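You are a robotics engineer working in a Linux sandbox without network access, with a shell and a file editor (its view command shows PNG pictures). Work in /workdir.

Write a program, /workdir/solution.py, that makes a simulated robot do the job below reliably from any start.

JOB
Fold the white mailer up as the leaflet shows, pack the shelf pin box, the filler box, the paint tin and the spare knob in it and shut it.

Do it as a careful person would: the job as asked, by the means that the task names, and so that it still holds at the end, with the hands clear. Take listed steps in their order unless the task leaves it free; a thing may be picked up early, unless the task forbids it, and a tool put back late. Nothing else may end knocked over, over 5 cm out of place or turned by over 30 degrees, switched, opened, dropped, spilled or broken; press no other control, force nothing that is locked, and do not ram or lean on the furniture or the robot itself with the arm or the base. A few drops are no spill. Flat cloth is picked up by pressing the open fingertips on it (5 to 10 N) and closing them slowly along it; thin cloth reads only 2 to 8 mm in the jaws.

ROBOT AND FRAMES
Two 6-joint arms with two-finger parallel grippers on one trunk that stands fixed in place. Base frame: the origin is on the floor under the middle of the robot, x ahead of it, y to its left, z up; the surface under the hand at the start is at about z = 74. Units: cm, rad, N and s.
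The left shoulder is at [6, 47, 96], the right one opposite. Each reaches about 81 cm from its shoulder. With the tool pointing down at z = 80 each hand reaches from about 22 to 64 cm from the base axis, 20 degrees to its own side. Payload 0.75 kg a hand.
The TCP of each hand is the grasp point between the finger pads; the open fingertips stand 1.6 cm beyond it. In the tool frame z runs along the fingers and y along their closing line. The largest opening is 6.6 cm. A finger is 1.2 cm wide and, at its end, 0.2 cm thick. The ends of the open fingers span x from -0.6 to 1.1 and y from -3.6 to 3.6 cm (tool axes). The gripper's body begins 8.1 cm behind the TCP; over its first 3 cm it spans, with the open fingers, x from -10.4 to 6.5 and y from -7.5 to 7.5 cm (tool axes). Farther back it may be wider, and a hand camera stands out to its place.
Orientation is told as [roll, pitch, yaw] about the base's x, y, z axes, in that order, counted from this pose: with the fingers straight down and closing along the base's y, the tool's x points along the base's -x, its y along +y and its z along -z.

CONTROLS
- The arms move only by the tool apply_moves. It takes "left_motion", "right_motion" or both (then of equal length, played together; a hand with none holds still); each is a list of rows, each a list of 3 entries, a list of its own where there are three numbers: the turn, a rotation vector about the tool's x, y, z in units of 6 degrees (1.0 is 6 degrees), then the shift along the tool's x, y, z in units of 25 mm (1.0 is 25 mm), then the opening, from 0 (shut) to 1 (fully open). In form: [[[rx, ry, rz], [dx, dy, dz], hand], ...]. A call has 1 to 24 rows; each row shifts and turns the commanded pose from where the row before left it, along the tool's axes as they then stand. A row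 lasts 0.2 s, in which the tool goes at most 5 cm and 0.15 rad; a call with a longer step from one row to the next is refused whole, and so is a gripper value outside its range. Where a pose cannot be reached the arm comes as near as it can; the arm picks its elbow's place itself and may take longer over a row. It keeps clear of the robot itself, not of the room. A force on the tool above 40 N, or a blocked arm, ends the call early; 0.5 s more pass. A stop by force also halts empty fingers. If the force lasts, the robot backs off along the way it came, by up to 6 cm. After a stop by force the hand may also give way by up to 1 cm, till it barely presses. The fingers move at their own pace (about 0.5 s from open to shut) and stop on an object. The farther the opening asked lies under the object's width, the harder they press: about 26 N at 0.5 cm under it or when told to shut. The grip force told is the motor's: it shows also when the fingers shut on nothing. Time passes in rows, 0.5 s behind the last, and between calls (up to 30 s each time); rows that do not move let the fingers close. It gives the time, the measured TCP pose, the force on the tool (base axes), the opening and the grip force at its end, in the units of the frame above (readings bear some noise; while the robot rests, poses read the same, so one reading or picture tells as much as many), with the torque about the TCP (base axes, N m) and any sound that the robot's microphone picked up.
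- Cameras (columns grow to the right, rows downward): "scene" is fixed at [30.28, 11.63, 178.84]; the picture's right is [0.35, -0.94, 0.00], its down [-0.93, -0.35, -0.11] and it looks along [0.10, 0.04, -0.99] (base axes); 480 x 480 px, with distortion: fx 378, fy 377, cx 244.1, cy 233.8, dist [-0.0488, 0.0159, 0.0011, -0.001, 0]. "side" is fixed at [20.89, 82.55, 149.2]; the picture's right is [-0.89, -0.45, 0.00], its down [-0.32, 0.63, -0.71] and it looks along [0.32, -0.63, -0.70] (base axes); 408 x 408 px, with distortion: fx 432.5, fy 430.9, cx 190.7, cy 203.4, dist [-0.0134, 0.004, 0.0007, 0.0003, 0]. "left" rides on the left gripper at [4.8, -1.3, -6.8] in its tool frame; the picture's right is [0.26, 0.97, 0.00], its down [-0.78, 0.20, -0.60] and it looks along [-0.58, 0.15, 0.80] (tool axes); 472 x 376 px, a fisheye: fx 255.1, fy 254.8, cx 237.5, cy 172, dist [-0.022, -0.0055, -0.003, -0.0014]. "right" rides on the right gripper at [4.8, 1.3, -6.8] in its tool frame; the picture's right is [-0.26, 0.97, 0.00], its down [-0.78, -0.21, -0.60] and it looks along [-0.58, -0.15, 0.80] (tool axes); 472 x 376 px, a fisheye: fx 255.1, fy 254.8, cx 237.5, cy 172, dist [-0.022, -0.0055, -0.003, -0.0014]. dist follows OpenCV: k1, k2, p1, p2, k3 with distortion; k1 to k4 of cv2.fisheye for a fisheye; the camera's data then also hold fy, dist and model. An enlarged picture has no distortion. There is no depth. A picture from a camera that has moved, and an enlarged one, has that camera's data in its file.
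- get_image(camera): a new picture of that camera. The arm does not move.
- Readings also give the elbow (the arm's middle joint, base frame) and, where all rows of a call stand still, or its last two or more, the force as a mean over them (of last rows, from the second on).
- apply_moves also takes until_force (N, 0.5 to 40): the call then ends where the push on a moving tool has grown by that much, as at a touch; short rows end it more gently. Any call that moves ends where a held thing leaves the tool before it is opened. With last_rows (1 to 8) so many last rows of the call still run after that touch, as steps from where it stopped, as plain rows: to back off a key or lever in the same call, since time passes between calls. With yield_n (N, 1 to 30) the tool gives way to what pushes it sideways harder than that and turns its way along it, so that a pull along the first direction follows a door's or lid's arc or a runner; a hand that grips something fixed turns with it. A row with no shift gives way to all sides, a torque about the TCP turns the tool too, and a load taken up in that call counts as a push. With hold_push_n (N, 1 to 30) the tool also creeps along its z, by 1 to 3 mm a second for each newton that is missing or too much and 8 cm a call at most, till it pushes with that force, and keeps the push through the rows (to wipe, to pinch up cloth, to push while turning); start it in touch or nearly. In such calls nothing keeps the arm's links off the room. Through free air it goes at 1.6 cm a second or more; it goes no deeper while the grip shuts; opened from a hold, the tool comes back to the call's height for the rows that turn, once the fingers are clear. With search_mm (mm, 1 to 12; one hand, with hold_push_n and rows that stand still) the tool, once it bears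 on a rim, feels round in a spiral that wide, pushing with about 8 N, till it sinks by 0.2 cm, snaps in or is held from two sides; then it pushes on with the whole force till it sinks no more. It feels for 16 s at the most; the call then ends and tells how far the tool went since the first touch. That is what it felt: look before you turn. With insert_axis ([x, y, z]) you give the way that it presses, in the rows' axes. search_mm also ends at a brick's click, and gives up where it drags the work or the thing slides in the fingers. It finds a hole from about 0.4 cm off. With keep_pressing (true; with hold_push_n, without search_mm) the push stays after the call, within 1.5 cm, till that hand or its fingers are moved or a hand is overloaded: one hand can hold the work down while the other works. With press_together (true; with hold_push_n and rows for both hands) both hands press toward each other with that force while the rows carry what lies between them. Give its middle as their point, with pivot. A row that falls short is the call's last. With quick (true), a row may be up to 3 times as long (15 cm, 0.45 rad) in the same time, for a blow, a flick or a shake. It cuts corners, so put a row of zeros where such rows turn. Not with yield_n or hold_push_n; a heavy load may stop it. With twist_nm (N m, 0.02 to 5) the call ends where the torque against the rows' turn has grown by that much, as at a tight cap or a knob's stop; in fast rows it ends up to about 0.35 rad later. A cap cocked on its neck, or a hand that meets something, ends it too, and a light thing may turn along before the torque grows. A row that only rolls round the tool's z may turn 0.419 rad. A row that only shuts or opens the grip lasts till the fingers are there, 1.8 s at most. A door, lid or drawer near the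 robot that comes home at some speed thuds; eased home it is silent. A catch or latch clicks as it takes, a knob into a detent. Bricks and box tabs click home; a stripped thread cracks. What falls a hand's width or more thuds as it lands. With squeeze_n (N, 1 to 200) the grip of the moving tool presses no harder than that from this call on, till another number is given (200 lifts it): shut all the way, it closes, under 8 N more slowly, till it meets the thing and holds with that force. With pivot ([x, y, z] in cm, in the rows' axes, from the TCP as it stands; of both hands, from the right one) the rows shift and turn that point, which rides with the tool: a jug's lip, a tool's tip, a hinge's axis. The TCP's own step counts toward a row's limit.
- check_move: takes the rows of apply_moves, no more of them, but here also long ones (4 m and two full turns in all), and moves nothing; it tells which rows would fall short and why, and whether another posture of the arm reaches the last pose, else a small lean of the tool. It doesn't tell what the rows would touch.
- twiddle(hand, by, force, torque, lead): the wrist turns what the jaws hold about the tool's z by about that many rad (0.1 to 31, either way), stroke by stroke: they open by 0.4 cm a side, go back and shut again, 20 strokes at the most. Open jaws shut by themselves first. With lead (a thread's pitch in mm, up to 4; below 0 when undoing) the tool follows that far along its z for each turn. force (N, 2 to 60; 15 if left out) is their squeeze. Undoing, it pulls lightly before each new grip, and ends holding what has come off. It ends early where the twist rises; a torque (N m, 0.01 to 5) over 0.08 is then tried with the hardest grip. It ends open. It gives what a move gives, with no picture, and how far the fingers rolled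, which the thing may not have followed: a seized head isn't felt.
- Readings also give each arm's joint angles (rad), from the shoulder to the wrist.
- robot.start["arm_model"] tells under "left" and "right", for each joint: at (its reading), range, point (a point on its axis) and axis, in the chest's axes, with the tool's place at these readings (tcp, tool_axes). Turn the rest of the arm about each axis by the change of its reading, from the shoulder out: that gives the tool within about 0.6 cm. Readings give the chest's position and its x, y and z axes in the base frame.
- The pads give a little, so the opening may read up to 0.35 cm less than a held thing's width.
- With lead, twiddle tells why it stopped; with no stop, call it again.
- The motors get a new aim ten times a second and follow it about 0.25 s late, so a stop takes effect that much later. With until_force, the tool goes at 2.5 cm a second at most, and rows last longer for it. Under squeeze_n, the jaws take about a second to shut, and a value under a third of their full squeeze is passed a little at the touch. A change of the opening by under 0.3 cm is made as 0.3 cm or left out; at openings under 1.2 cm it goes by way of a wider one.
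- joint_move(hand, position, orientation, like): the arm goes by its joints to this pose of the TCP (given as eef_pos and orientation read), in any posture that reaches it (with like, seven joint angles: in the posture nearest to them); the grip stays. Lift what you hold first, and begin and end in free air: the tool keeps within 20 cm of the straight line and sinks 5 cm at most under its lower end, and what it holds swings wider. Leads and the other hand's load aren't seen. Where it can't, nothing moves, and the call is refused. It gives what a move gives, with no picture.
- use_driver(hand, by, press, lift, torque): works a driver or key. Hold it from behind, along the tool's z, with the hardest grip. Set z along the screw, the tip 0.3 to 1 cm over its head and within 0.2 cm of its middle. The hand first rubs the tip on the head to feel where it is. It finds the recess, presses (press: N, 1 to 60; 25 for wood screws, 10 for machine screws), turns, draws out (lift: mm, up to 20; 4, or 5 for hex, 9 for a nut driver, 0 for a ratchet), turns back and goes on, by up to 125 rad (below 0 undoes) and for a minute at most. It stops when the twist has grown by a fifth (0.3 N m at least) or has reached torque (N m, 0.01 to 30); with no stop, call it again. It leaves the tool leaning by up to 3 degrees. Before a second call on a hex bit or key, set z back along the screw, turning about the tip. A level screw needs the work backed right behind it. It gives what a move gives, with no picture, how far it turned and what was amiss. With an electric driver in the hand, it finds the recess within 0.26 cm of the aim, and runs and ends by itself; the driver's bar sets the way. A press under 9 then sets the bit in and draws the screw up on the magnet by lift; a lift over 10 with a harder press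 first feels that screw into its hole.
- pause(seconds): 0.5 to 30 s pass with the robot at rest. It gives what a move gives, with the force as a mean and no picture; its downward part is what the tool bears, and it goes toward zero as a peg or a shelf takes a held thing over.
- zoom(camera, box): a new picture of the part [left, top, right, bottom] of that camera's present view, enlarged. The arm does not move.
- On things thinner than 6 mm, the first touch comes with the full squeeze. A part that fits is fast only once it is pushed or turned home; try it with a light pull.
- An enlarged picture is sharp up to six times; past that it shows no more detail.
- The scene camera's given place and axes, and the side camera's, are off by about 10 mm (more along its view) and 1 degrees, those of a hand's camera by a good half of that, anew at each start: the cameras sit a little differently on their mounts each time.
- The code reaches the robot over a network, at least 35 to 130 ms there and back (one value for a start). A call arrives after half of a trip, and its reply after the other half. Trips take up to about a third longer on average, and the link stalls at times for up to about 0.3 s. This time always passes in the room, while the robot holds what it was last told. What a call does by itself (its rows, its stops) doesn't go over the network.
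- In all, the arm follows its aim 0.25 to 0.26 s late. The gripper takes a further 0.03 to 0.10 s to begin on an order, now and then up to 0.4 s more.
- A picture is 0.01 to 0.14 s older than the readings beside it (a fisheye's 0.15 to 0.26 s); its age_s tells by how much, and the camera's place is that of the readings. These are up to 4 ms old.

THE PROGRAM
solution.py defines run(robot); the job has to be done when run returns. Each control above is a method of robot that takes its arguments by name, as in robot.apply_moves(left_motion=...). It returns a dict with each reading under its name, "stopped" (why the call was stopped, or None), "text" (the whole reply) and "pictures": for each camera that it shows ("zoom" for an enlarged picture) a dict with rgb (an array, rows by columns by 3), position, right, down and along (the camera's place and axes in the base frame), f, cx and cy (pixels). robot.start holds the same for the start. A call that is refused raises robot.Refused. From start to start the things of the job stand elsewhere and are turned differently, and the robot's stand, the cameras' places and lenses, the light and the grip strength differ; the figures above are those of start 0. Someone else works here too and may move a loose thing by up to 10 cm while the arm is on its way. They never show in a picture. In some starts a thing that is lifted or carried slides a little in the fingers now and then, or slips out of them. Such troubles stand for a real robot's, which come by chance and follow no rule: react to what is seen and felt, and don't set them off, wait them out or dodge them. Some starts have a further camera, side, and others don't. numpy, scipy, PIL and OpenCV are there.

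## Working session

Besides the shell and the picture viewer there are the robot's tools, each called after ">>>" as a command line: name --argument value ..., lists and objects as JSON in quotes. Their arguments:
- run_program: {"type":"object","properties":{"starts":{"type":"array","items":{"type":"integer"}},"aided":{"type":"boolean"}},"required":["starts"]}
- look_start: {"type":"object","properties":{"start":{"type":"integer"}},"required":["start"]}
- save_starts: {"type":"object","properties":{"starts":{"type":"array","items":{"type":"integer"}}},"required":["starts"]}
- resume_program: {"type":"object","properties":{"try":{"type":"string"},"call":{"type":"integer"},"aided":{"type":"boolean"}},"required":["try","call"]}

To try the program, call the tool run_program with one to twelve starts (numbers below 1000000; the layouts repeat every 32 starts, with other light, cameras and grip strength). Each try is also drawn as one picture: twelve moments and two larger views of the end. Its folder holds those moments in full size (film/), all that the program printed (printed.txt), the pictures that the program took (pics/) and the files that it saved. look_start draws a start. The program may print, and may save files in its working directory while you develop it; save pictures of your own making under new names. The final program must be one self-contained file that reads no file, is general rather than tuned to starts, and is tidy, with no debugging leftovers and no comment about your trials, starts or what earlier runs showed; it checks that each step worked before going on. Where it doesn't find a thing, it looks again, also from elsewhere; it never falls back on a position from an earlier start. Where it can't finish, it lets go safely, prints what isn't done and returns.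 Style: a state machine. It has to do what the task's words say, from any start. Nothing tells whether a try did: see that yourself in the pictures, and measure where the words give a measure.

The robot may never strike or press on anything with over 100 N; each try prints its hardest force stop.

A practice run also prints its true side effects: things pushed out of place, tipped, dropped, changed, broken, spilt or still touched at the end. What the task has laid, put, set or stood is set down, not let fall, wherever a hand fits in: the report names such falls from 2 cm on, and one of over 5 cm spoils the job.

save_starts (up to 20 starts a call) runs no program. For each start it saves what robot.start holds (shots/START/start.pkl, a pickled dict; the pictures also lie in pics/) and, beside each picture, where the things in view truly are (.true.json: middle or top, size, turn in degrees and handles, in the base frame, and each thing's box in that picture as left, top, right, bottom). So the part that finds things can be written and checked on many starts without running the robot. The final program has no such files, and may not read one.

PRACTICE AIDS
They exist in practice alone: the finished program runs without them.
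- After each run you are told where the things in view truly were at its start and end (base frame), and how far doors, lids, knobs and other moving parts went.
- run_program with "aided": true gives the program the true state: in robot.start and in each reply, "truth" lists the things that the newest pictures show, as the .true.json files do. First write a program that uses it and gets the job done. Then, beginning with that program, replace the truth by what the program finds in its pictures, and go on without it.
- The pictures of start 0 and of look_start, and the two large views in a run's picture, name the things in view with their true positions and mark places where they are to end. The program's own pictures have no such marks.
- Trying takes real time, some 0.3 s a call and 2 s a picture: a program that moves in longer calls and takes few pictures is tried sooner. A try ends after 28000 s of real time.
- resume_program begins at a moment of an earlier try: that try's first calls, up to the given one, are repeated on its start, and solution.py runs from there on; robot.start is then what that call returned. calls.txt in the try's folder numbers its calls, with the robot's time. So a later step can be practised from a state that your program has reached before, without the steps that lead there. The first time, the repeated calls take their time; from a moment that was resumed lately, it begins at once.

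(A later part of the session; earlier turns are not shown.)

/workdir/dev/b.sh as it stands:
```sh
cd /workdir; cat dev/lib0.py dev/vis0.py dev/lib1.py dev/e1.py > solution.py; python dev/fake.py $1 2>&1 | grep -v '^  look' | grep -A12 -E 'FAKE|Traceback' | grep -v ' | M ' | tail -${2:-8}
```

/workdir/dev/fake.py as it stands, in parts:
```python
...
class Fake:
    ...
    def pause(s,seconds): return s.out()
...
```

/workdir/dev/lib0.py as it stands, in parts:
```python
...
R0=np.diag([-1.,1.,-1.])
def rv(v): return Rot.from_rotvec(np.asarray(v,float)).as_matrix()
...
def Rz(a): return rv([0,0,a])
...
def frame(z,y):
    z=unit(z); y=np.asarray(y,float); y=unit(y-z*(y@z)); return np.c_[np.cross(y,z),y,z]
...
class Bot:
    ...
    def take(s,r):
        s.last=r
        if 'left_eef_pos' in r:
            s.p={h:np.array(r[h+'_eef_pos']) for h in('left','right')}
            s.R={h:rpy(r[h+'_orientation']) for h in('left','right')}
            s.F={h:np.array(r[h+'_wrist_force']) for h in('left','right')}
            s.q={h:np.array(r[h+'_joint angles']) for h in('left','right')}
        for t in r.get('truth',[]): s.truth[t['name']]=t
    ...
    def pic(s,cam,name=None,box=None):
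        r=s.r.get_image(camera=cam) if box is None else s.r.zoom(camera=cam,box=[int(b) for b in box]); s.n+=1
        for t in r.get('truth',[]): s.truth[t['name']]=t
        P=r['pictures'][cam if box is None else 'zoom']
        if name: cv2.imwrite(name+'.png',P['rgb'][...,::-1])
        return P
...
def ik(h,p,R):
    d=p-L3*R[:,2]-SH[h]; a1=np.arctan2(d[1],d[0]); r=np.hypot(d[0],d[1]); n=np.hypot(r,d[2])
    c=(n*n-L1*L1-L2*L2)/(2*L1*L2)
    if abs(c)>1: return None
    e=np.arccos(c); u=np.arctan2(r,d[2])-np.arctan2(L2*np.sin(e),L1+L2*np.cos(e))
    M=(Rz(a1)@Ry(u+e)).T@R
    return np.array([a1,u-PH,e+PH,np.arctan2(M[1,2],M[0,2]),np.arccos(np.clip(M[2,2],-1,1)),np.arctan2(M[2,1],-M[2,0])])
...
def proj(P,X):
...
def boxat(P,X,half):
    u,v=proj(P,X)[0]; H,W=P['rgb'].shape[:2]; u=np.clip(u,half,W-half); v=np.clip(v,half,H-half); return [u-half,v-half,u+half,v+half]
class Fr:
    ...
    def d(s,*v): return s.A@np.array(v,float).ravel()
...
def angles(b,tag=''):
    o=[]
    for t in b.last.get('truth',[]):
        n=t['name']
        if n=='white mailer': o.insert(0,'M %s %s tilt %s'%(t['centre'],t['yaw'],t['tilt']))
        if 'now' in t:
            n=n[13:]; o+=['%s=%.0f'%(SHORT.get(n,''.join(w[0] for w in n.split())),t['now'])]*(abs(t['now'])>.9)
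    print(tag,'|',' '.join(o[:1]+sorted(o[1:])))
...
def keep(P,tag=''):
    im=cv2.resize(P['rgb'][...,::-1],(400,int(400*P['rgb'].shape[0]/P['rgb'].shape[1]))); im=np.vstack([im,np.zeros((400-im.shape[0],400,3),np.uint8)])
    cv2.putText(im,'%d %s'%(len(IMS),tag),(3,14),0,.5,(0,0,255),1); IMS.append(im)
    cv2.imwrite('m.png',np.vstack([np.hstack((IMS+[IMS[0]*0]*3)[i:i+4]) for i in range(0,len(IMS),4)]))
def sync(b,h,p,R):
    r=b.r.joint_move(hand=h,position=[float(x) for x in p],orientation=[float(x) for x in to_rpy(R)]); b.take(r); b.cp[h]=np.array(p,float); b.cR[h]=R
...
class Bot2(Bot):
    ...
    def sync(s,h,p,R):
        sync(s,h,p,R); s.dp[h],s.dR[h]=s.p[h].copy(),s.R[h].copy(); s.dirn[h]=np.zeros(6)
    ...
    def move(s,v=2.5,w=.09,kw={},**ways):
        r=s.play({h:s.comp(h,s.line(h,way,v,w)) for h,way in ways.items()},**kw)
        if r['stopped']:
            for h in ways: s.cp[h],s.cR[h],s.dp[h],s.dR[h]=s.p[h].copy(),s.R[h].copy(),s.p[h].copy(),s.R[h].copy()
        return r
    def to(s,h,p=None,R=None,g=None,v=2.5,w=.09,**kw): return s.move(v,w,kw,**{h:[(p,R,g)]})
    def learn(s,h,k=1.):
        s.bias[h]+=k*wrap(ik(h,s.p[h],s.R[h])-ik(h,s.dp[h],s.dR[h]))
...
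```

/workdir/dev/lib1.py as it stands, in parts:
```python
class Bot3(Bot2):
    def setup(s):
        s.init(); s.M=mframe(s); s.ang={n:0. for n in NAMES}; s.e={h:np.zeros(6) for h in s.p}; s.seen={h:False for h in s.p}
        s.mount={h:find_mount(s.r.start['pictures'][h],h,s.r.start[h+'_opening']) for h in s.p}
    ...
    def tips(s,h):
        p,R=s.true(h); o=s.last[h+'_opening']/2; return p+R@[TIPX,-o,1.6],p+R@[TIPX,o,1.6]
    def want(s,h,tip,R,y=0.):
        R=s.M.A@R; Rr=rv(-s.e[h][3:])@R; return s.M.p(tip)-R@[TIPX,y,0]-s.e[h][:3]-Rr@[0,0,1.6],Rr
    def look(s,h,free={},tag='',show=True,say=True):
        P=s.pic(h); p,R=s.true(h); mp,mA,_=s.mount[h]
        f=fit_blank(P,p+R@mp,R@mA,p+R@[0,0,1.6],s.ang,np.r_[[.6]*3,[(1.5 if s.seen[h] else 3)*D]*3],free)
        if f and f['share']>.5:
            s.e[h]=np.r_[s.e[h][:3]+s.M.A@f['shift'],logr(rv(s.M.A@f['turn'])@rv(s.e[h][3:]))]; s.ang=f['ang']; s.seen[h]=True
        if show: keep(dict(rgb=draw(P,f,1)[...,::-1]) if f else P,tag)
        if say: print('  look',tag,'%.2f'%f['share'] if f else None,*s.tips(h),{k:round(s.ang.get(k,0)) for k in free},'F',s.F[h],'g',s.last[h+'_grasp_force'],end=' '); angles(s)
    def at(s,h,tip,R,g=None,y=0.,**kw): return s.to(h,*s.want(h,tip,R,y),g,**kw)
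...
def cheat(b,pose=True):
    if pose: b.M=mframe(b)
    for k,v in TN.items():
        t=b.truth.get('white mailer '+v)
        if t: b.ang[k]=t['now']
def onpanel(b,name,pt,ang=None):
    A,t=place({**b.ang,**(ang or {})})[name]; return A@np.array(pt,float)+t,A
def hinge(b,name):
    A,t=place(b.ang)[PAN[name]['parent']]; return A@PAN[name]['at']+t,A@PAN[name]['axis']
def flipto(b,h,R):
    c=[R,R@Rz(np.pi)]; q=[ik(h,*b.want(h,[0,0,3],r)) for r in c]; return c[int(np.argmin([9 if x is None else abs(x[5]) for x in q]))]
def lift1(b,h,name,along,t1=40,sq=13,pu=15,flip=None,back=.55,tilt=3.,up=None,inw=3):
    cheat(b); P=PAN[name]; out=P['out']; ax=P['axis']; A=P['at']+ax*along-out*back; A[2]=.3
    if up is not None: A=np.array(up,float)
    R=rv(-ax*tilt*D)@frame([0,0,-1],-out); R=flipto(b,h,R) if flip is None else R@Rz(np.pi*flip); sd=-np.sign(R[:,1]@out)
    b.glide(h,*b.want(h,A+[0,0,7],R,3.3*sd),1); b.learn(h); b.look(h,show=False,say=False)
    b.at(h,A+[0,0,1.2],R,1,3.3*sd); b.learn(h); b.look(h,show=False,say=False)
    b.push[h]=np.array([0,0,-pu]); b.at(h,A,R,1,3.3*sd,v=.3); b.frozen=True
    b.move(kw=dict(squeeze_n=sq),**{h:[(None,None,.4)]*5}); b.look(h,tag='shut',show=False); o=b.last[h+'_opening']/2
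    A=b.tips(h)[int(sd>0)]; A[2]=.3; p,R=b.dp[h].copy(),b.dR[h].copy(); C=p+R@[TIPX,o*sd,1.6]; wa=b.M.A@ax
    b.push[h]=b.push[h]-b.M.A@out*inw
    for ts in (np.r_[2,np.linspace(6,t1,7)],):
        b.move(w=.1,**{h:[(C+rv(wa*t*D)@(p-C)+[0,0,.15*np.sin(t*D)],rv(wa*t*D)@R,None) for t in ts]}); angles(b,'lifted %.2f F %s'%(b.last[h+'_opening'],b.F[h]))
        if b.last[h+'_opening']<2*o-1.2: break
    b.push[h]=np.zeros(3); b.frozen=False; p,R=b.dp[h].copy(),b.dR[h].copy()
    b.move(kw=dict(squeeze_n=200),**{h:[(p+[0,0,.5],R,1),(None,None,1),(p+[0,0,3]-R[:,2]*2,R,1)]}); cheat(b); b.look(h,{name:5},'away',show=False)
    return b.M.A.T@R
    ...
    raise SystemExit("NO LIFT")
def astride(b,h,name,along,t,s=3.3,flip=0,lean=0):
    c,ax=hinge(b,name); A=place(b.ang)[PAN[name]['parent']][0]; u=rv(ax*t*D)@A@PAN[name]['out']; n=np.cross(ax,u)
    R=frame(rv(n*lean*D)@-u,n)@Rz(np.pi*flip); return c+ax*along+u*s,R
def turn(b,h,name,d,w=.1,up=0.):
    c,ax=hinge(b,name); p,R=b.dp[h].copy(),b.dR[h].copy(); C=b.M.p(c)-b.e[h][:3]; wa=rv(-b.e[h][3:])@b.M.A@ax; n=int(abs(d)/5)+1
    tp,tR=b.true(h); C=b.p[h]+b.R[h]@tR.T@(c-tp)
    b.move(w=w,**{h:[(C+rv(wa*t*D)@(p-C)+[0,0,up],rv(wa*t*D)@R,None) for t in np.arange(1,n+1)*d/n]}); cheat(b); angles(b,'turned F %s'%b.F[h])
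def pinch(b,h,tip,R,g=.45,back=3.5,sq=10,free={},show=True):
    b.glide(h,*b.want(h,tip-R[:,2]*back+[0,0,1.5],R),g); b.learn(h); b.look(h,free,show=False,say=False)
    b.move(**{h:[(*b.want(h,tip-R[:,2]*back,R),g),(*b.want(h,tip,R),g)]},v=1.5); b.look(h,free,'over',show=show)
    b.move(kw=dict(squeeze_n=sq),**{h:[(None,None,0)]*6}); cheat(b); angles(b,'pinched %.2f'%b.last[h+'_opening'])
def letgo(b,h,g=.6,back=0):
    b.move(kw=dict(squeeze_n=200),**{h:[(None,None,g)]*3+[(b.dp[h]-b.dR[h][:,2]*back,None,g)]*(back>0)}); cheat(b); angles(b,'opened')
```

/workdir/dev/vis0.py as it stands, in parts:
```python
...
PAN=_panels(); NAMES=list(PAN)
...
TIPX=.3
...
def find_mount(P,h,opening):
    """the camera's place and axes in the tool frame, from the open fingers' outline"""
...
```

```bash
cd /workdir && head -22 runs/026_start29/printed.txt
```

```text
front a 3 sq 9
  t press B on wall 0.39 -0.06 A [-0.41  0.37] F out 3 up 27 g 0.0 op 6.60 wall 0.0
  t shut B on wall -0.04 -0.07 A [-0.16  0.35] F out 5 up 27 g 7.8 op 5.93 wall 0.0
  t 3 B on wall -0.05 -0.07 A [-0.16  0.35] F out 7 up 26 g 7.1 op 5.91 wall 2.9
  t 7 B on wall -0.05 -0.10 A [-0.16  0.36] F out 8 up 26 g 7.4 op 5.90 wall 7.0
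  t 10 B on wall -0.05 -0.07 A [-0.16  0.36] F out 8 up 25 g 6.9 op 5.88 wall 10.1
  t 12 B on wall -0.05 -0.04 A [-0.14  0.36] F out 7 up 23 g 7.5 op 5.86 wall 11.6
  t 14 B on wall -0.05 0.02 A [-0.09  0.36] F out 6 up 23 g 7.3 op 5.79 wall 13.0
  t 16 B on wall -0.05 0.03 A [-0.08  0.36] F out 7 up 24 g 6.7 op 5.78 wall 15.1
  t 18 B on wall -1.03 1.44 A [-0.02  0.37] F out 6 up 20 g 0.0 op 4.95 wall 0.0
  t 20 B on wall -2.97 0.93 A [0.29 0.38] F out 2 up 9 g 0.7 op 2.64 wall 0.0
after | M [46.7, 25.2, 74.2] -66.0 tilt 0
front a 3 sq 9
  t press B on wall 0.27 -0.08 A [-0.52  0.35] F out 2 up 34 g 0.0 op 6.60 wall 0.1
  t shut B on wall -0.03 -0.08 A [-0.41  0.34] F out 3 up 34 g 7.9 op 6.19 wall 0.1
  t 3 B on wall -0.05 -0.08 A [-0.41  0.35] F out 9 up 29 g 7.1 op 6.16 wall 3.0
  t 7 B on wall -0.06 -0.09 A [-0.42  0.35] F out 10 up 29 g 7.7 op 6.14 wall 7.3
  t 10 B on wall -0.05 -0.07 A [-0.42  0.36] F out 9 up 31 g 7.4 op 6.13 wall 10.5
  t 12 B on wall -0.05 -0.01 A [-0.36  0.36] F out 8 up 28 g 6.5 op 6.07 wall 11.8
  t 14 B on wall -0.05 -0.01 A [-0.37  0.37] F out 8 up 25 g 7.4 op 6.06 wall 13.7
  t 16 B on wall -0.05 -0.00 A [-0.37  0.37] F out 10 up 26 g 7.1 op 6.05 wall 15.9
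  t 18 B on wall -0.05 0.01 A [-0.37  0.37] F out 8 up 26 g 7.0 op 6.04 wall 17.6
```

```bash
cd /workdir && python - <<'E'
s=open('dev/lib1.py').read()
a=s.index('def lift1'); e=s.index('def astride')
s=s[:a]+'''def lift1(b,h,name,along,W,t1=40,sq=11,pu=12,flip=None,tilt=2.8,hold=0):
    cheat(b); P=PAN[name]; out=P['out']; ax=P['axis']; w0=b.ang[name]*D; back=min(6.55-W*(np.cos(w0)-.096*np.sin(w0))-.15-np.sin(w0),2.2)
    A=P['at']+ax*along-out*back; A[2]=.3
    R=rv(-ax*tilt*D)@frame([0,0,-1],-out); R=flipto(b,h,R) if flip is None else R@Rz(np.pi*flip); sd=-np.sign(R[:,1]@out); iA=int(sd>0)
    b.glide(h,*b.want(h,A+[0,0,6],R,3.3*sd),1); b.learn(h); b.look(h,show=False,say=False); aim=A.copy()
    for k in range(4):
        b.at(h,aim+[0,0,1.2],R,1,3.3*sd)
        if k==0: b.learn(h); b.look(h,show=False,say=False); e=b.e[h].copy()
        e1=b.e[h]; b.e[h]=e; b.at(h,aim+[0,0,1.2],R,1,3.3*sd)
        b.push[h]=np.array([0,0,-pu]); b.at(h,aim,R,1,3.3*sd,v=.3); b.e[h]=e1; b.look(h,show=False,say=False); T=b.tips(h); d=T[iA]-A; b.push[h]=np.zeros(3)
        print('   land out %.2f along %.2f zA %.2f zB %.2f F %.0f'%(d@out,d@ax,T[iA][2],T[1-iA][2],b.F[h][2]))
        if abs(d@out)<.12 and abs(d@ax)<.25 and T[1-iA][2]<.13 or w0>.06 and abs(d@out)<.3 and abs(d@ax)<.3 or k==3: break
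        aim-=d*[.8,.8,0]; b.e[h]=e
    b.push[h]=np.array([0,0,-pu]); b.frozen=True
    b.move(kw=dict(squeeze_n=sq),**{h:[(None,None,.4)]*5}); b.look(h,show=False,say=False); o=b.last[h+'_opening']/2; T=b.tips(h)
    print('   shut A %.2f zB %.2f op %.2f'%((T[iA]-P['at'])@out,T[1-iA][2],2*o))
    p,R=b.dp[h].copy(),b.dR[h].copy(); C=p+R@[TIPX,o*sd,1.6]; wa=b.M.A@ax
    b.move(w=.1,**{h:[(C+rv(wa*t*D)@(p-C)+[0,0,.15*np.sin(t*D)],rv(wa*t*D)@R,None) for t in np.r_[2,np.linspace(6,t1,int(t1/5))]]})
    if hold: b.take(b.r.pause(seconds=hold))
    b.look(h,show=False,say=False); T=b.tips(h); angles(b,'lifted A %.2f op %.2f F %.0f'%((T[iA]-P['at'])@out,b.last[h+'_opening'],b.F[h][2]))
    b.push[h]=np.zeros(3); b.frozen=False; p,R=b.dp[h].copy(),b.dR[h].copy()
    b.move(kw=dict(squeeze_n=200),**{h:[(p+[0,0,.3],R,1),(None,None,1),(p+[0,0,3]-R[:,2]*2,R,1)]}); b.pic(h); cheat(b); angles(b,'rest')
    return b.M.A.T@R
def lift(b,h,name,along,W,goal=22,**k):
    for i in range(8):
        R=lift1(b,h,name,along,W,t1=22 if b.ang[name]<2.5 else 38,**k)
        if b.ang[name]>goal: return R
    raise SystemExit("NO LIFT")
'''+s[e:]
open('dev/lib1.py','w').write(s)
E
cat > dev/e1.py <<'E'
def run(robot):
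    b=Bot3(robot); b.setup(); h='left'
    R=lift(b,h,'front',0,4.84,flip=0)
E
NOW=23 sh dev/b.sh 29
```

```text
FAKE ok 12 calls 7.400000000000004
```

>>> run_program --starts '[29]' --aided true

```text
start 29: the program ran to its end; ended at 166 s after 149 calls; force stops 0; side effects: none; picture: runs/027_start29/film.png
truly, at the start (base frame, cm): white mailer middle [46.4, 25.6, 74.1], turned -66.0 degrees; shelf pin box middle [46.0, -19.1, 75.4], turned 152.0 degrees; white mailer inside top [46.8, 25.8, 74.3], turned -66.0 degrees; filler box middle [39.9, -14.3, 75.3], turned -125.0 degrees; paint tin middle [51.1, -10.9, 75.5], turned 148.0 degrees; spare knob middle [44.9, -6.6, 75.5], turned 148.0 degrees; white mailer front wall middle [38.9, 22.2, 74.1], turned to 0.0 degrees (shut 90.0, open 0.0); white mailer right front ear middle [43.4, 12.3, 74.1], turned to -0.0 degrees (shut 90.0, open 0.0); white mailer right outer wall middle [51.3, 14.9, 74.1], turned to -0.0 degrees (shut 90.0, open 0.0); white mailer left front ear middle [34.5, 32.1, 74.1], turned to -0.0 degrees (shut 90.0, open 0.0); white mailer right wall top middle [52.6, 11.9, 74.1], turned to 0.0 degrees (shut 90.0, open 0.0); white mailer left outer wall middle [41.6, 36.3, 74.1], turned to -0.0 degrees (shut 90.0, open 0.0); white mailer back wall middle [54.0, 29.0, 74.1], turned to -0.0 degrees (shut 90.0, open 0.0); white mailer right inner wall middle [53.9, 9.0, 74.1], turned to 0.0 degrees (shut 90.0, open 0.0); white mailer right back ear middle [58.3, 19.1, 74.1], turned to 0.0 degrees (shut 90.0, open 0.0); shallow blue tray middle [45.4, -13.0, 74.7], turned 148.0 degrees
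truly, at the end (base frame, cm): white mailer middle [55.8, 26.5, 74.2], turned -57.0 degrees; shelf pin box middle [46.0, -19.1, 75.4], turned 152.0 degrees; white mailer inside top [56.2, 26.7, 74.3], turned -57.0 degrees; filler box middle [39.9, -14.3, 75.3], turned -125.0 degrees; paint tin middle [51.1, -10.9, 75.5], turned 148.0 degrees; spare knob middle [44.9, -6.6, 75.5], turned 148.0 degrees; white mailer front wall middle [49.1, 22.1, 75.3], turned to 23.1 degrees (shut 90.0, open 0.0); white mailer right front ear middle [55.1, 13.1, 75.3], turned to 0.6 degrees (shut 90.0, open 0.0); white mailer left front ear middle [43.2, 31.3, 75.3], turned to 0.9 degrees (shut 90.0, open 0.0); white mailer right outer wall middle [62.3, 16.7, 74.2], turned to 0.1 degrees (shut 90.0, open 0.0); white mailer left outer wall middle [49.4, 36.4, 74.2], turned to 0.1 degrees (shut 90.0, open 0.0); white mailer back wall middle [62.8, 31.1, 74.2], turned to 0.0 degrees (shut 90.0, open 0.0); white mailer right wall top middle [64.0, 14.0, 74.2], turned to -0.0 degrees (shut 90.0, open 0.0); white mailer left wall top middle [47.6, 39.1, 74.2], turned to 0.0 degrees (shut 90.0, open 0.0); white mailer right back ear middle [68.6, 21.9, 74.2], turned to 0.0 degrees (shut 90.0, open 0.0); white mailer left back ear middle [56.7, 40.1, 74.2], turned to 0.1 degrees (shut 90.0, open 0.0)
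truly, parts that move: white mailer front wall turns from 90 (shut) to 0 (open) degrees: 0 at the start, 0 to 50.6 on the way, 23.1 at the end; white mailer right front ear turns from 90 (shut) to 0 (open) degrees: -0 at the start, -0 to 0.6 on the way, 0.6 at the end; white mailer right outer wall turns from 90 (shut) to 0 (open) degrees: -0 at the start, -0 to 0.3 on the way, 0.1 at the end; white mailer left front ear turns from 90 (shut) to 0 (open) degrees: -0 at the start, -0 to 0.9 on the way, 0.9 at the end; white mailer right wall top turns from 90 (shut) to 0 (open) degrees: 0 at the start, 0 to 0 on the way, -0 at the end; white mailer left outer wall turns from 90 (shut) to 0 (open) degrees: -0 at the start, -0 to 0.3 on the way, 0.1 at the end; white mailer back wall turns from 90 (shut) to 0 (open) degrees: -0 at the start, -1.1 to 0.3 on the way, 0 at the end; white mailer right inner wall turns from 90 (shut) to 0 (open) degrees: 0 at the start, 0 to 0 on the way, -0 at the end
   land out 0.30 along 0.38 zA 0.34 zB 0.07 F 23
   land out 0.09 along -0.04 zA 0.33 zB 0.06 F 24
   shut A -1.23 zB 0.04 op 6.08
lifted A -0.95 op 3.44 F 9 | M [46.7, 25.3, 74.1] -66.0 tilt 0 F=4
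rest | M [47.0, 25.3, 74.2] -66.0 tilt 0 F=4
   land out 0.25 along 0.40 zA 0.34 zB 0.06 F 28
   land out -0.29 along -0.45 zA 0.65 zB 0.48 F 26
   land out -0.13 along 0.06 zA 0.68 zB 0.51 F 28
   shut A 2.04 zB 0.51 op 2.81
lifted A 2.01 op 2.15 F 25 | M [47.2, 25.3, 74.2] -66.0 tilt 1
rest | M [48.4, 25.3, 74.2] -65.0 tilt 0 F=3
   land out 0.42 along 0.47 zA 0.34 zB 0.09 F 24
   land out -0.09 along -0.21 zA 0.68 zB 0.51 F 24
   land out 0.18 along 0.46 zA 0.35 zB 0.09 F 24
   land out -0.21 along -0.23 zA 0.63 zB 0.46 F 24
   shut A 1.86 zB 0.49 op 2.77
lifted A 1.72 op 2.28 F 18 | M [49.1, 25.2, 74.2] -65.0 tilt 1 B=-1 F=1
rest | M [50.0, 25.4, 74.2] -64.0 tilt 0 F=3
   land out 0.44 along 0.50 zA 0.34 zB 0.10 F 24
   land out 0.01 along -0.24 zA 0.56 zB 0.43 F 25
   land out 0.05 along 0.25 zA 0.32 zB 0.06 F 25
   land out -0.11 along -0.10 zA 0.57 zB 0.40 F 25
   shut A 2.01 zB 0.49 op 2.84
lifted A 1.96 op 2.33 F 20 | M [51.1, 25.2, 74.2] -63.0 tilt 1 B=-1 F=1
rest | M [52.1, 25.3, 74.2] -62.0 tilt 0 F=3
   land out 0.32 along 0.47 zA 0.36 zB 0.11 F 24
   land out -0.03 along -0.27 zA 0.62 zB 0.44 F 24
   land out 0.23 along 0.37 zA 0.33 zB 0.06 F 25
   land out 0.09 along -0.08 zA 0.22 zB -0.08 F 22
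   shut A -1.17 zB -0.06 op 6.01
lifted A -0.65 op 4.56 F 14 | M [53.1, 25.4, 74.1] -60.0 tilt 0 F=38
rest | M [53.4, 25.6, 74.2] -60.0 tilt 0 F=15
   land out 0.27 along 0.31 zA 0.34 zB 0.10 F 21
   land out 0.22 along 0.30 zA 0.34 zB 0.13 F 20
   shut A -1.20 zB 0.09 op 5.96
lifted A -0.55 op 4.61 F 14 | M [54.2, 25.9, 74.1] -59.0 tilt 0 F=49
rest | M [54.5, 26.0, 74.2] -59.0 tilt 0 F=20
   land out 0.23 along 0.33 zA 0.35 zB 0.10 F 24
   land out 0.13 along 0.11 zA 0.32 zB 0.09 F 24
   shut A -1.48 zB 0.08 op 6.46
lifted A -0.67 op 4.53 F 13 | M [55.5, 26.3, 74.1] -58.0 tilt 0 F=51
rest | M [55.8, 26.5, 74.2] -57.0 tilt 0 F=23
```

```bash
cd /workdir && cat > dev/e1.py <<'E'
def run(robot):
    b=Bot3.__new__(Bot3); b.resume(robot); h='left'
    def now(t):
        b.pic(h); print(t,b.truth['white mailer front wall']['now'])
    tip,R=astride(b,h,'front',4,48); R=flipto(b,h,R)
    pinch(b,h,tip,R,g=.85,free={'front':5}); now('in')
    for d,hold in((22,0),(20,0),(0,8),(20,0),(20,0)):
        if d: turn(b,h,'front',d,up=.03)
        if hold: b.take(robot.pause(seconds=hold))
        now('held'); letgo(b,h,1); now('free'); b.take(robot.pause(seconds=4)); b.look(h,{'front':5},'free',say=False); now('later')
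        b.move(kw=dict(squeeze_n=10),left=[(None,None,0)]*7); cheat(b)
    letgo(b,h,1,5); now('end')
E
cat >> dev/lib1.py <<'E'
def _resume(s,robot):
    r=robot.start
    if 'left_eef_pos' not in r: r=robot.pause(seconds=.5)
    s.r=robot; s.n=0; s.truth={}; s.take(r); s.cp={h:s.p[h].copy() for h in s.p}; s.cR={h:s.R[h].copy() for h in s.p}; s.g={h:min(1,r[h+'_opening']/6.59) for h in s.p}
    s.dp=dict(s.cp); s.dR=dict(s.cR); s.dirn={h:np.zeros(6) for h in s.p}; s.bias={h:np.zeros(6) for h in s.p}; s.push={h:np.zeros(3) for h in s.p}
    s.init(); s.move(kw=dict(squeeze_n=200),**{h:[(None,None,1)]*3 for h in s.p}); s.pic('scene')
    s.mount={h:find_mount(s.pic(h),h,s.last[h+'_opening']) for h in s.p}; s.ang={n:0. for n in NAMES}; cheat(s)
    s.e={h:np.zeros(6) for h in s.p}; s.seen={h:False for h in s.p}
Bot3.resume=_resume
E
NOW=23 sh dev/b.sh 29; tail -3 runs/027_start29/calls.txt
```

```text
FAKE ok 27 calls 20.999999999999957
147 164.1 s get_image
148 165.7 s apply_moves
149 165.8 s get_image
```

>>> resume_program --try "027_start29" --call 148 --aided true

```text
start 29: the program ran to its end; ended at 260 s after 54 calls; force stops 0; side effects: none; picture: runs/028_start29/film.png
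truly, at the start (base frame, cm): white mailer middle [46.4, 25.6, 74.1], turned -66.0 degrees; shelf pin box middle [46.0, -19.1, 75.4], turned 152.0 degrees; white mailer inside top [46.8, 25.8, 74.3], turned -66.0 degrees; filler box middle [39.9, -14.3, 75.3], turned -125.0 degrees; paint tin middle [51.1, -10.9, 75.5], turned 148.0 degrees; spare knob middle [44.9, -6.6, 75.5], turned 148.0 degrees; white mailer front wall middle [38.9, 22.2, 74.1], turned to 0.0 degrees (shut 90.0, open 0.0); white mailer right front ear middle [43.4, 12.3, 74.1], turned to -0.0 degrees (shut 90.0, open 0.0); white mailer right outer wall middle [51.3, 14.9, 74.1], turned to -0.0 degrees (shut 90.0, open 0.0); white mailer left front ear middle [34.5, 32.1, 74.1], turned to -0.0 degrees (shut 90.0, open 0.0); white mailer right wall top middle [52.6, 11.9, 74.1], turned to 0.0 degrees (shut 90.0, open 0.0); white mailer left outer wall middle [41.6, 36.3, 74.1], turned to -0.0 degrees (shut 90.0, open 0.0); white mailer back wall middle [54.0, 29.0, 74.1], turned to -0.0 degrees (shut 90.0, open 0.0); white mailer right inner wall middle [53.9, 9.0, 74.1], turned to 0.0 degrees (shut 90.0, open 0.0); white mailer right back ear middle [58.3, 19.1, 74.1], turned to 0.0 degrees (shut 90.0, open 0.0); shallow blue tray middle [45.4, -13.0, 74.7], turned 148.0 degrees
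truly, at the end (base frame, cm): white mailer middle [56.9, 28.6, 74.2], turned -54.0 degrees; shelf pin box middle [46.0, -19.1, 75.4], turned 152.0 degrees; white mailer inside top [57.2, 28.8, 74.3], turned -54.0 degrees; filler box middle [39.9, -14.3, 75.3], turned -125.0 degrees; paint tin middle [51.1, -10.9, 75.5], turned 148.0 degrees; spare knob middle [44.9, -6.6, 75.5], turned 148.0 degrees; white mailer front wall middle [50.5, 23.9, 75.4], turned to 26.9 degrees (shut 90.0, open 0.0); white mailer back wall middle [63.6, 33.4, 74.1], turned to 0.0 degrees (shut 90.0, open 0.0); white mailer left outer wall middle [50.0, 38.1, 74.2], turned to 0.0 degrees (shut 90.0, open 0.0); white mailer left front ear middle [44.2, 32.8, 75.4], turned to 0.9 degrees (shut 90.0, open 0.0); white mailer left back ear middle [57.2, 42.1, 74.2], turned to 0.1 degrees (shut 90.0, open 0.0); white mailer left wall top middle [48.1, 40.7, 74.2], turned to -0.0 degrees (shut 90.0, open 0.0); white mailer right outer wall middle [63.8, 19.0, 74.2], turned to 0.0 degrees (shut 90.0, open 0.0); white mailer right front ear middle [56.9, 15.1, 75.4], turned to 0.6 degrees (shut 90.0, open 0.0); white mailer right back ear middle [69.9, 24.5, 74.2], turned to 0.0 degrees (shut 90.0, open 0.0); white mailer left inner wall middle [46.3, 43.3, 74.2], turned to -0.0 degrees (shut 90.0, open 0.0)
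truly, parts that move: white mailer front wall turns from 90 (shut) to 0 (open) degrees: 0 at the start, 0 to 56.9 on the way, 26.9 at the end; white mailer right front ear turns from 90 (shut) to 0 (open) degrees: -0 at the start, -0 to 0.6 on the way, 0.6 at the end; white mailer right outer wall turns from 90 (shut) to 0 (open) degrees: -0 at the start, -0 to 0.3 on the way, 0 at the end; white mailer left front ear turns from 90 (shut) to 0 (open) degrees: -0 at the start, -0 to 0.9 on the way, 0.9 at the end; white mailer right wall top turns from 90 (shut) to 0 (open) degrees: 0 at the start, 0 to 0 on the way, -0 at the end; white mailer left outer wall turns from 90 (shut) to 0 (open) degrees: -0 at the start, -0 to 0.3 on the way, 0 at the end; white mailer back wall turns from 90 (shut) to 0 (open) degrees: -0 at the start, -1.1 to 4 on the way, 0 at the end; white mailer right inner wall turns from 90 (shut) to 0 (open) degrees: 0 at the start, 0 to 0 on the way, -0 at the end
  look over 0.74 [-4.25 -9.52  0.85] [-4.25 -5.33  4.71] {'front': 23} F [-4.1  4.9  3.6] g 0.0  | M [55.8, 26.5, 74.2] -57.0 tilt 0 F=23
pinched 0.26 | M [55.8, 27.2, 74.3] -57.0 tilt 2 B=2 F=42
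in 42.2
turned F [-1.2  0.9 -4.5] | M [56.1, 27.1, 74.6] -57.0 tilt 5 B=4 F=57
held 56.9
opened | M [56.9, 28.6, 74.2] -54.0 tilt 0 F=27
free 26.9
later 26.9
turned F [-8.5  3.1  0.9] | M [56.9, 28.6, 74.2] -54.0 tilt 0 F=27
held 26.9
opened | M [56.9, 28.6, 74.2] -54.0 tilt 0 F=27
free 26.9
later 26.9
held 26.9
opened | M [56.9, 28.6, 74.2] -54.0 tilt 0 F=27
free 26.9
later 26.9
turned F [-11.1   4.    1.6] | M [56.9, 28.6, 74.2] -54.0 tilt 0 F=27
held 26.9
opened | M [56.9, 28.6, 74.2] -54.0 tilt 0 F=27
free 26.9
later 26.9
turned F [-15.8   2.7   2.2] | M [56.9, 28.6, 74.2] -54.0 tilt 0 F=27
held 26.9
opened | M [56.9, 28.6, 74.2] -54.0 tilt 0 F=27
free 26.9
later 26.9
opened | M [56.9, 28.6, 74.2] -54.0 tilt 0 F=27
end 26.9
```

```bash
cd /workdir && cat > dev/e1.py <<'E'
def run(robot):
    b=Bot3.__new__(Bot3); b.resume(robot); h='left'
    def now(t):
        b.pic(h); print(t,b.truth['white mailer front wall']['now'])
    for to,hold in((80,0),(100,0),(100,15),(125,0)):
        cheat(b); t=max(48,b.ang['front']+5)
        tip,R=astride(b,h,'front',4,t,s=2.8); R=flipto(b,h,R)
        pinch(b,h,tip,R,g=.85 if t<50 else .6,free={'front':5},back=4); b.push[h]=np.array([0,0,-5.])
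        d=to-t; turn(b,h,'front',d/2); b.look(h,{'front':5},'half',say=False,show=False); turn(b,h,'front',d/2); b.look(h,{'front':5},'full')
        if hold: b.take(robot.pause(seconds=hold))
        turn(b,h,'front',-25); b.push[h]=np.zeros(3)
        letgo(b,h,1,4); now('free'); b.take(robot.pause(seconds=6)); now('later')
E
NOW=23 sh dev/b.sh 29
```

```text
FAKE ok 36 calls 32.799999999999926
```

>>> resume_program --try "027_start29" --call 148 --aided true

```text
start 29: the program ran to its end; ended at 278 s after 63 calls; force stops 0; side effects: none; picture: runs/029_start29/film.png
truly, at the start (base frame, cm): white mailer middle [46.4, 25.6, 74.1], turned -66.0 degrees; shelf pin box middle [46.0, -19.1, 75.4], turned 152.0 degrees; white mailer inside top [46.8, 25.8, 74.3], turned -66.0 degrees; filler box middle [39.9, -14.3, 75.3], turned -125.0 degrees; paint tin middle [51.1, -10.9, 75.5], turned 148.0 degrees; spare knob middle [44.9, -6.6, 75.5], turned 148.0 degrees; white mailer front wall middle [38.9, 22.2, 74.1], turned to 0.0 degrees (shut 90.0, open 0.0); white mailer right front ear middle [43.4, 12.3, 74.1], turned to -0.0 degrees (shut 90.0, open 0.0); white mailer right outer wall middle [51.3, 14.9, 74.1], turned to -0.0 degrees (shut 90.0, open 0.0); white mailer left front ear middle [34.5, 32.1, 74.1], turned to -0.0 degrees (shut 90.0, open 0.0); white mailer right wall top middle [52.6, 11.9, 74.1], turned to 0.0 degrees (shut 90.0, open 0.0); white mailer left outer wall middle [41.6, 36.3, 74.1], turned to -0.0 degrees (shut 90.0, open 0.0); white mailer back wall middle [54.0, 29.0, 74.1], turned to -0.0 degrees (shut 90.0, open 0.0); white mailer right inner wall middle [53.9, 9.0, 74.1], turned to 0.0 degrees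 (shut 90.0, open 0.0); white mailer right back ear middle [58.3, 19.1, 74.1], turned to 0.0 degrees (shut 90.0, open 0.0); shallow blue tray middle [45.4, -13.0, 74.7], turned 148.0 degrees
truly, at the end (base frame, cm): white mailer middle [56.2, 26.6, 74.2], turned -60.0 degrees; shelf pin box middle [46.0, -19.1, 75.4], turned 152.0 degrees; white mailer inside top [56.5, 26.8, 74.3], turned -60.0 degrees; filler box middle [39.9, -14.3, 75.3], turned -125.0 degrees; paint tin middle [51.1, -10.9, 75.5], turned 148.0 degrees; spare knob middle [44.9, -6.6, 75.5], turned 148.0 degrees; white mailer front wall middle [50.3, 23.2, 76.7], turned to 61.9 degrees (shut 90.0, open 0.0); white mailer left front ear middle [45.0, 32.7, 76.6], turned to 0.9 degrees (shut 90.0, open 0.0); white mailer left outer wall middle [50.3, 36.8, 74.2], turned to 0.1 degrees (shut 90.0, open 0.0); white mailer left wall top middle [48.7, 39.6, 74.2], turned to 0.0 degrees (shut 90.0, open 0.0); white mailer right front ear middle [55.8, 13.9, 76.6], turned to 0.6 degrees (shut 90.0, open 0.0); white mailer back wall middle [63.4, 30.8, 74.2], turned to -0.0 degrees (shut 90.0, open 0.0); white mailer left back ear middle [57.8, 40.1, 74.2], turned to 0.3 degrees (shut 90.0, open 0.0); white mailer left inner wall middle [47.1, 42.4, 74.2], turned to -0.0 degrees (shut 90.0, open 0.0); white mailer right outer wall middle [62.0, 16.4, 74.2], turned to 0.0 degrees (shut 90.0, open 0.0); white mailer right wall top middle [63.6, 13.6, 74.2], turned to 0.0 degrees (shut 90.0, open 0.0)
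truly, parts that move: white mailer front wall turns from 90 (shut) to 0 (open) degrees: 0 at the start, 0 to 120 on the way, 61.9 at the end; white mailer right front ear turns from 90 (shut) to 0 (open) degrees: -0 at the start, -0 to 0.6 on the way, 0.6 at the end; white mailer right outer wall turns from 90 (shut) to 0 (open) degrees: -0 at the start, -0 to 0.1 on the way, 0 at the end; white mailer left front ear turns from 90 (shut) to 0 (open) degrees: -0 at the start, -0 to 0.9 on the way, 0.9 at the end; white mailer right wall top turns from 90 (shut) to 0 (open) degrees: 0 at the start, 0 to 0 on the way, 0 at the end; white mailer left outer wall turns from 90 (shut) to 0 (open) degrees: -0 at the start, -0 to 0.3 on the way, 0.1 at the end; white mailer back wall turns from 90 (shut) to 0 (open) degrees: -0 at the start, -0 to 2.9 on the way, -0 at the end; white mailer right inner wall turns from 90 (shut) to 0 (open) degrees: 0 at the start, 0 to 0 on the way, 0 at the end
  look over 0.74 [-4.28 -9.11  0.42] [-4.25 -4.91  4.27] {'front': 23} F [-4.1  4.9  3.6] g 0.0  | M [55.8, 26.5, 74.2] -57.0 tilt 0 F=23
pinched 0.26 | M [55.6, 27.0, 74.4] -57.0 tilt 3 B=3 F=41
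turned F [-0.8  0.5 -3.6] | M [55.3, 27.0, 74.3] -56.0 tilt 1 B=1 F=56
turned F [-8.2  5.3  3.6] | M [55.7, 26.6, 74.4] -57.0 tilt 3 B=3 F=70
  look full 0.88 [-3.56 -6.42  2.32] [-3.55 -6.1   2.39] {'front': 70} F [-8.2  5.3  3.6] g 11.7  | M [55.7, 26.6, 74.4] -57.0 tilt 3 B=3 F=70
turned F [ 2.  -0.5  4.7] | M [55.1, 26.7, 74.2] -56.0 tilt 0 F=50
opened | M [55.3, 26.8, 74.2] -57.0 tilt 0 F=34
free 34.0
later 34.0
  look over 0.75 [-4.47 -9.23  0.54] [-4.48 -5.13  4.35] {'front': 34} F [-5.6  4.7  3.9] g 0.1  | M [55.3, 26.8, 74.2] -57.0 tilt 0 F=34
pinched 0.24 | M [55.7, 27.3, 74.2] -57.0 tilt 0 F=45
turned F [-5.7  4.2  2.2] | M [55.4, 27.1, 74.2] -56.0 tilt 0 F=66
turned F [-10.1   3.    3.3] | M [55.9, 26.7, 74.3] -57.0 tilt 2 B=2 F=91
  look full 0.88 [-4.06 -5.65  3.41] [-4.05 -5.31  3.37] {'front': 91} F [-10.1   3.    3.3] g 10.2  | M [55.9, 26.7, 74.3] -57.0 tilt 2 B=2 F=91
turned F [ 7.9 -4.5 -2.1] | M [55.2, 26.6, 74.2] -57.0 tilt 0 F=69
opened | M [55.4, 26.7, 74.2] -58.0 tilt 0 F=45
free 44.8
later 44.8
  look over 0.77 [-4.36 -8.91  0.49] [-4.36 -4.71  4.18] {'front': 44} F [-5.3  5.   4.1] g 0.1  | M [55.4, 26.7, 74.2] -58.0 tilt 0 F=45
pinched 0.24 | M [55.9, 27.0, 74.3] -58.0 tilt 1 F=48
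turned F [-7.2  3.8  2.9] | M [55.5, 26.8, 74.2] -58.0 tilt 0 F=72
turned F [-10.9   4.3   3.2] | M [56.1, 26.6, 74.3] -58.0 tilt 2 B=2 F=92
  look full 0.90 [-4.   -5.56  2.96] [-4.   -5.25  2.91] {'front': 92} F [-10.9   4.3   3.2] g 10.1  | M [56.1, 26.6, 74.3] -58.0 tilt 2 B=2 F=92
turned F [ 7.6 -4.4 -2.2] | M [55.3, 26.4, 74.2] -58.0 tilt 0 F=73
opened | M [55.4, 26.5, 74.2] -58.0 tilt 0 F=53
free 53.2
later 53.2
  look over 0.82 [-4.31 -8.24  1.51] [-4.31 -4.95  3.63] {'front': 53} F [-5.7  4.5  3.6] g 0.0  | M [55.4, 26.5, 74.2] -58.0 tilt 0 F=53
pinched 0.23 | M [55.8, 26.8, 74.2] -58.0 tilt 0 F=56
turned F [-9.2  2.8  3.2] | M [55.8, 26.5, 74.2] -58.0 tilt 0 F=88
turned F [-15.9   1.7   3.8] | M [56.4, 26.9, 74.2] -59.0 tilt 0 F=120
  look full 0.94 [-3.93 -4.18  2.81] [-3.93 -3.97  2.68] {'front': 119} F [-15.9   1.7   3.8] g 12.4  | M [56.4, 26.9, 74.2] -59.0 tilt 0 F=120
turned F [10.4 -3.2 -2.5] | M [55.8, 26.4, 74.2] -60.0 tilt 0 F=97
opened | M [56.2, 26.6, 74.2] -60.0 tilt 0 F=62
free 61.9
later 61.9
```

```bash
cd /workdir
cat > dev/e1.py <<'E'
def run(robot):
    b=Bot3.__new__(Bot3); b.resume(robot); h='left'
    def now(t):
        b.pic(h); print(t,b.truth['white mailer front wall']['now'],b.last['time'])
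    for to,hold in((105,1),(105,2),(105,4)):
        cheat(b); t=max(48,b.ang['front']+3)
        tip,R=astride(b,h,'front',4,t,s=2.8); R=flipto(b,h,R)
        pinch(b,h,tip,R,g=.5,free={'front':5},back=4,show=False); b.push[h]=np.array([0,0,-5.])
        turn(b,h,'front',to-t); now('held')
        for i in range(hold): b.take(robot.pause(seconds=30))
        now('held'); turn(b,h,'front',-25); b.push[h]=np.zeros(3)
        letgo(b,h,1,4); now('free')
E
NOW=23 sh dev/b.sh 29; tail -4 runs/029_start29/calls.txt
```

```text
FAKE ok 28 calls 26.19999999999994
208 271.2 s apply_moves
209 271.3 s get_image
210 277.9 s pause
211 278.1 s get_image
```

>>> resume_program --try "029_start29" --call 210 --aided true

```text
start 29: the program ran to its end; ended at 536 s after 46 calls; force stops 0; side effects: none; picture: runs/030_start29/film.png
truly, at the start (base frame, cm): white mailer middle [46.4, 25.6, 74.1], turned -66.0 degrees; shelf pin box middle [46.0, -19.1, 75.4], turned 152.0 degrees; white mailer inside top [46.8, 25.8, 74.3], turned -66.0 degrees; filler box middle [39.9, -14.3, 75.3], turned -125.0 degrees; paint tin middle [51.1, -10.9, 75.5], turned 148.0 degrees; spare knob middle [44.9, -6.6, 75.5], turned 148.0 degrees; white mailer front wall middle [38.9, 22.2, 74.1], turned to 0.0 degrees (shut 90.0, open 0.0); white mailer right front ear middle [43.4, 12.3, 74.1], turned to -0.0 degrees (shut 90.0, open 0.0); white mailer right outer wall middle [51.3, 14.9, 74.1], turned to -0.0 degrees (shut 90.0, open 0.0); white mailer left front ear middle [34.5, 32.1, 74.1], turned to -0.0 degrees (shut 90.0, open 0.0); white mailer right wall top middle [52.6, 11.9, 74.1], turned to 0.0 degrees (shut 90.0, open 0.0); white mailer left outer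 wall middle [41.6, 36.3, 74.1], turned to -0.0 degrees (shut 90.0, open 0.0); white mailer back wall middle [54.0, 29.0, 74.1], turned to -0.0 degrees (shut 90.0, open 0.0); white mailer right inner wall middle [53.9, 9.0, 74.1], turned to 0.0 degrees (shut 90.0, open 0.0); white mailer right back ear middle [58.3, 19.1, 74.1], turned to 0.0 degrees (shut 90.0, open 0.0); shallow blue tray middle [45.4, -13.0, 74.7], turned 148.0 degrees
truly, at the end (base frame, cm): white mailer middle [56.2, 26.2, 74.2], turned -60.0 degrees; shelf pin box middle [46.0, -19.1, 75.4], turned 152.0 degrees; white mailer inside top [56.5, 26.4, 74.3], turned -60.0 degrees; filler box middle [39.9, -14.3, 75.3], turned -125.0 degrees; paint tin middle [51.1, -10.9, 75.5], turned 148.0 degrees; spare knob middle [44.9, -6.6, 75.5], turned 148.0 degrees; white mailer front wall middle [50.3, 22.8, 76.7], turned to 61.9 degrees (shut 90.0, open 0.0); white mailer left front ear middle [44.9, 32.2, 76.6], turned to 0.8 degrees (shut 90.0, open 0.0); white mailer left outer wall middle [50.2, 36.4, 74.2], turned to 0.0 degrees (shut 90.0, open 0.0); white mailer right front ear middle [55.8, 13.5, 76.6], turned to 0.5 degrees (shut 90.0, open 0.0); white mailer left wall top middle [48.6, 39.2, 74.2], turned to -0.0 degrees (shut 90.0, open 0.0); white mailer back wall middle [63.3, 30.4, 74.2], turned to -0.0 degrees (shut 90.0, open 0.0); white mailer left inner wall middle [47.0, 41.9, 74.2], turned to -0.0 degrees (shut 90.0, open 0.0); white mailer left back ear middle [57.8, 39.7, 74.2], turned to 0.3 degrees (shut 90.0, open 0.0); white mailer right outer wall middle [62.1, 16.0, 74.2], turned to 0.1 degrees (shut 90.0, open 0.0); white mailer right wall top middle [63.7, 13.2, 74.2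], turned to -0.0 degrees (shut 90.0, open 0.0)
truly, parts that move: white mailer front wall turns from 90 (shut) to 0 (open) degrees: 0 at the start, 0 to 120 on the way, 61.9 at the end; white mailer right front ear turns from 90 (shut) to 0 (open) degrees: -0 at the start, -0 to 0.6 on the way, 0.5 at the end; white mailer right outer wall turns from 90 (shut) to 0 (open) degrees: -0 at the start, -0 to 0.3 on the way, 0.1 at the end; white mailer left front ear turns from 90 (shut) to 0 (open) degrees: -0 at the start, -0 to 0.9 on the way, 0.8 at the end; white mailer right wall top turns from 90 (shut) to 0 (open) degrees: 0 at the start, 0 to 0 on the way, -0 at the end; white mailer left outer wall turns from 90 (shut) to 0 (open) degrees: -0 at the start, -0 to 0.3 on the way, 0 at the end; white mailer back wall turns from 90 (shut) to 0 (open) degrees: -0 at the start, -0 to 2.9 on the way, -0 at the end; white mailer right inner wall turns from 90 (shut) to 0 (open) degrees: 0 at the start, 0 to 0 on the way, 0 at the end
  look over 0.88 [-4.41 -7.85  1.96] [-4.4  -4.87  3.4 ] {'front': 63} F [-6.7  4.8  4. ] g 0.1  | M [56.2, 26.6, 74.2] -60.0 tilt 0 F=62
pinched 0.23 | M [56.5, 26.8, 74.3] -60.0 tilt 1 F=63
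turned F [-12.1   3.3   3.2] | M [56.5, 26.6, 74.2] -61.0 tilt 1 B=1 F=101
held 101.4 291.5
held 101.4 322.2
turned F [ 9.4 -4.4 -4.2] | M [55.9, 26.5, 74.2] -60.0 tilt 0 F=79
opened | M [55.9, 26.5, 74.2] -60.0 tilt 0 F=62
free 61.9 325.9
  look over 0.87 [-4.31 -8.05  2.  ] [-4.3  -5.06  3.45] {'front': 62} F [-4.9  4.4  3. ] g 0.1  | M [55.9, 26.5, 74.2] -60.0 tilt 0 F=62
pinched 0.24 | M [56.1, 26.6, 74.2] -60.0 tilt 0 F=63
turned F [-10.5   4.    3.3] | M [56.5, 26.6, 74.2] -61.0 tilt 0 F=101
held 101.3 335.0
held 101.4 396.4
turned F [ 8.6 -3.8  0.3] | M [56.1, 26.4, 74.2] -60.0 tilt 0 F=78
opened | M [56.1, 26.4, 74.2] -60.0 tilt 0 F=62
free 61.9 400.0
  look over 0.89 [-4.1  -7.99  2.08] [-4.11 -4.98  3.52] {'front': 63} F [-6.1  2.9  2.6] g 0.1  | M [56.1, 26.4, 74.2] -60.0 tilt 0 F=62
pinched 0.24 | M [56.6, 26.6, 74.2] -60.0 tilt 0 F=63
turned F [-11.7   3.6   2.7] | M [56.6, 26.3, 74.2] -61.0 tilt 1 F=101
held 101.8 409.3
held 101.9 532.0
turned F [ 8.4 -3.9 -2.1] | M [56.2, 26.2, 74.2] -60.0 tilt 0 F=79
opened | M [56.2, 26.2, 74.2] -60.0 tilt 0 F=62
free 61.9 535.6
```

```bash
cd /workdir
cat > dev/e1.py <<'E'
def run(robot):
    b=Bot3.__new__(Bot3); b.resume(robot); h='left'
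    def now(t):
        b.pic(h); print(t,b.truth['white mailer front wall']['now'],b.last['time'])
    def grip(x=0,t=None):
        cheat(b); t=b.ang['front']+3 if t is None else t
        tip,R=astride(b,h,'front',x,t,s=2.5); R=flipto(b,h,R)
        pinch(b,h,tip,R,g=.5,free={'front':5},back=4,show=False,sq=20); return t
    grip(2.2)
    b.to(h,b.dp[h]+[-6,2,6]); b.pic('scene'); cheat(b); angles(b,'hang'); print([(t['name'][13:],t['now']) for t in b.truth.values() if 'now' in t and abs(t['now'])>.05])
    b.to(h,b.dp[h]+[-6,3,-6]); letgo(b,h,.7,4); b.pic('scene')
    t=grip(2.2); b.push[h]=np.array([0,0,-5.]); turn(b,h,'front',143-t); now('held'); b.take(robot.pause(seconds=6)); turn(b,h,'front',-55); b.push[h]=np.zeros(3); letgo(b,h,.7,4); now('free')
    t=grip(2.2); b.push[h]=np.array([0,0,-3.]); turn(b,h,'front',38-t); now('held'); b.take(robot.pause(seconds=6)); turn(b,h,'front',40); b.push[h]=np.zeros(3); letgo(b,h,.7,4); now('free')
    for n,d in(('earFL',70),):
        cheat(b); tip,A=onpanel(b,n,[-11.8,-8.6,.15]); R=flipto(b,h,frame(A@[0,1,0],A@[0,0,1]))
        if (rv(hinge(b,n)[1]*d*D)@R).size: print('q',ik(h,*b.want(h,tip,R)),ik(h,*b.want(h,tip,rv(hinge(b,n)[1]*d*D)@R)))
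        pinch(b,h,tip,R,g=.5,back=4,sq=20); b.push[h]=np.array([0,0,-7.])
        for k in range(2): turn(b,h,n,d/2)
        b.look(h,{n:10},'ear'); b.push[h]=np.zeros(3); letgo(b,h,.7,5); b.pic(h); angles(b,'free')
    R=frame([1,0,0],[0,1,0]); b.glide(h,np.array([50,30,100.]),R0,1); p=np.array([62,25,100.])
    for R,g in((frame([1,0,0],[0,1,0]),1),(frame([1,0,0],[0,1,0]),0),(frame([1,0,0],[0,0,1]),0)):
        b.sync(h,p,R); b.to(h,None,None,g); b.to(h,None,None,g); P=b.pic('scene'); P=b.pic('scene',box=boxat(P,p-R[:,2]*9,75)); im=P['rgb'].copy()
        for i in range(-10,11,2):
            for j in range(-20,3,2):
                ax=0 if abs(R[2,0])<.5 else 1; u=proj(P,b.p[h]+b.R[h][:,ax]*i+b.R[h][:,2]*j)[0]; cv2.circle(im,(int(u[0]),int(u[1])),3 if i%10==0 and j%10==0 else 1,(255,0,0) if i>=0 else (0,255,0),-1)
        keep(dict(rgb=(255*(im/255.)**.6).astype(np.uint8)))
E
NOW=62 sh dev/b.sh 29
```

```text
FAKE ok 40 calls 40.20000000000003
```

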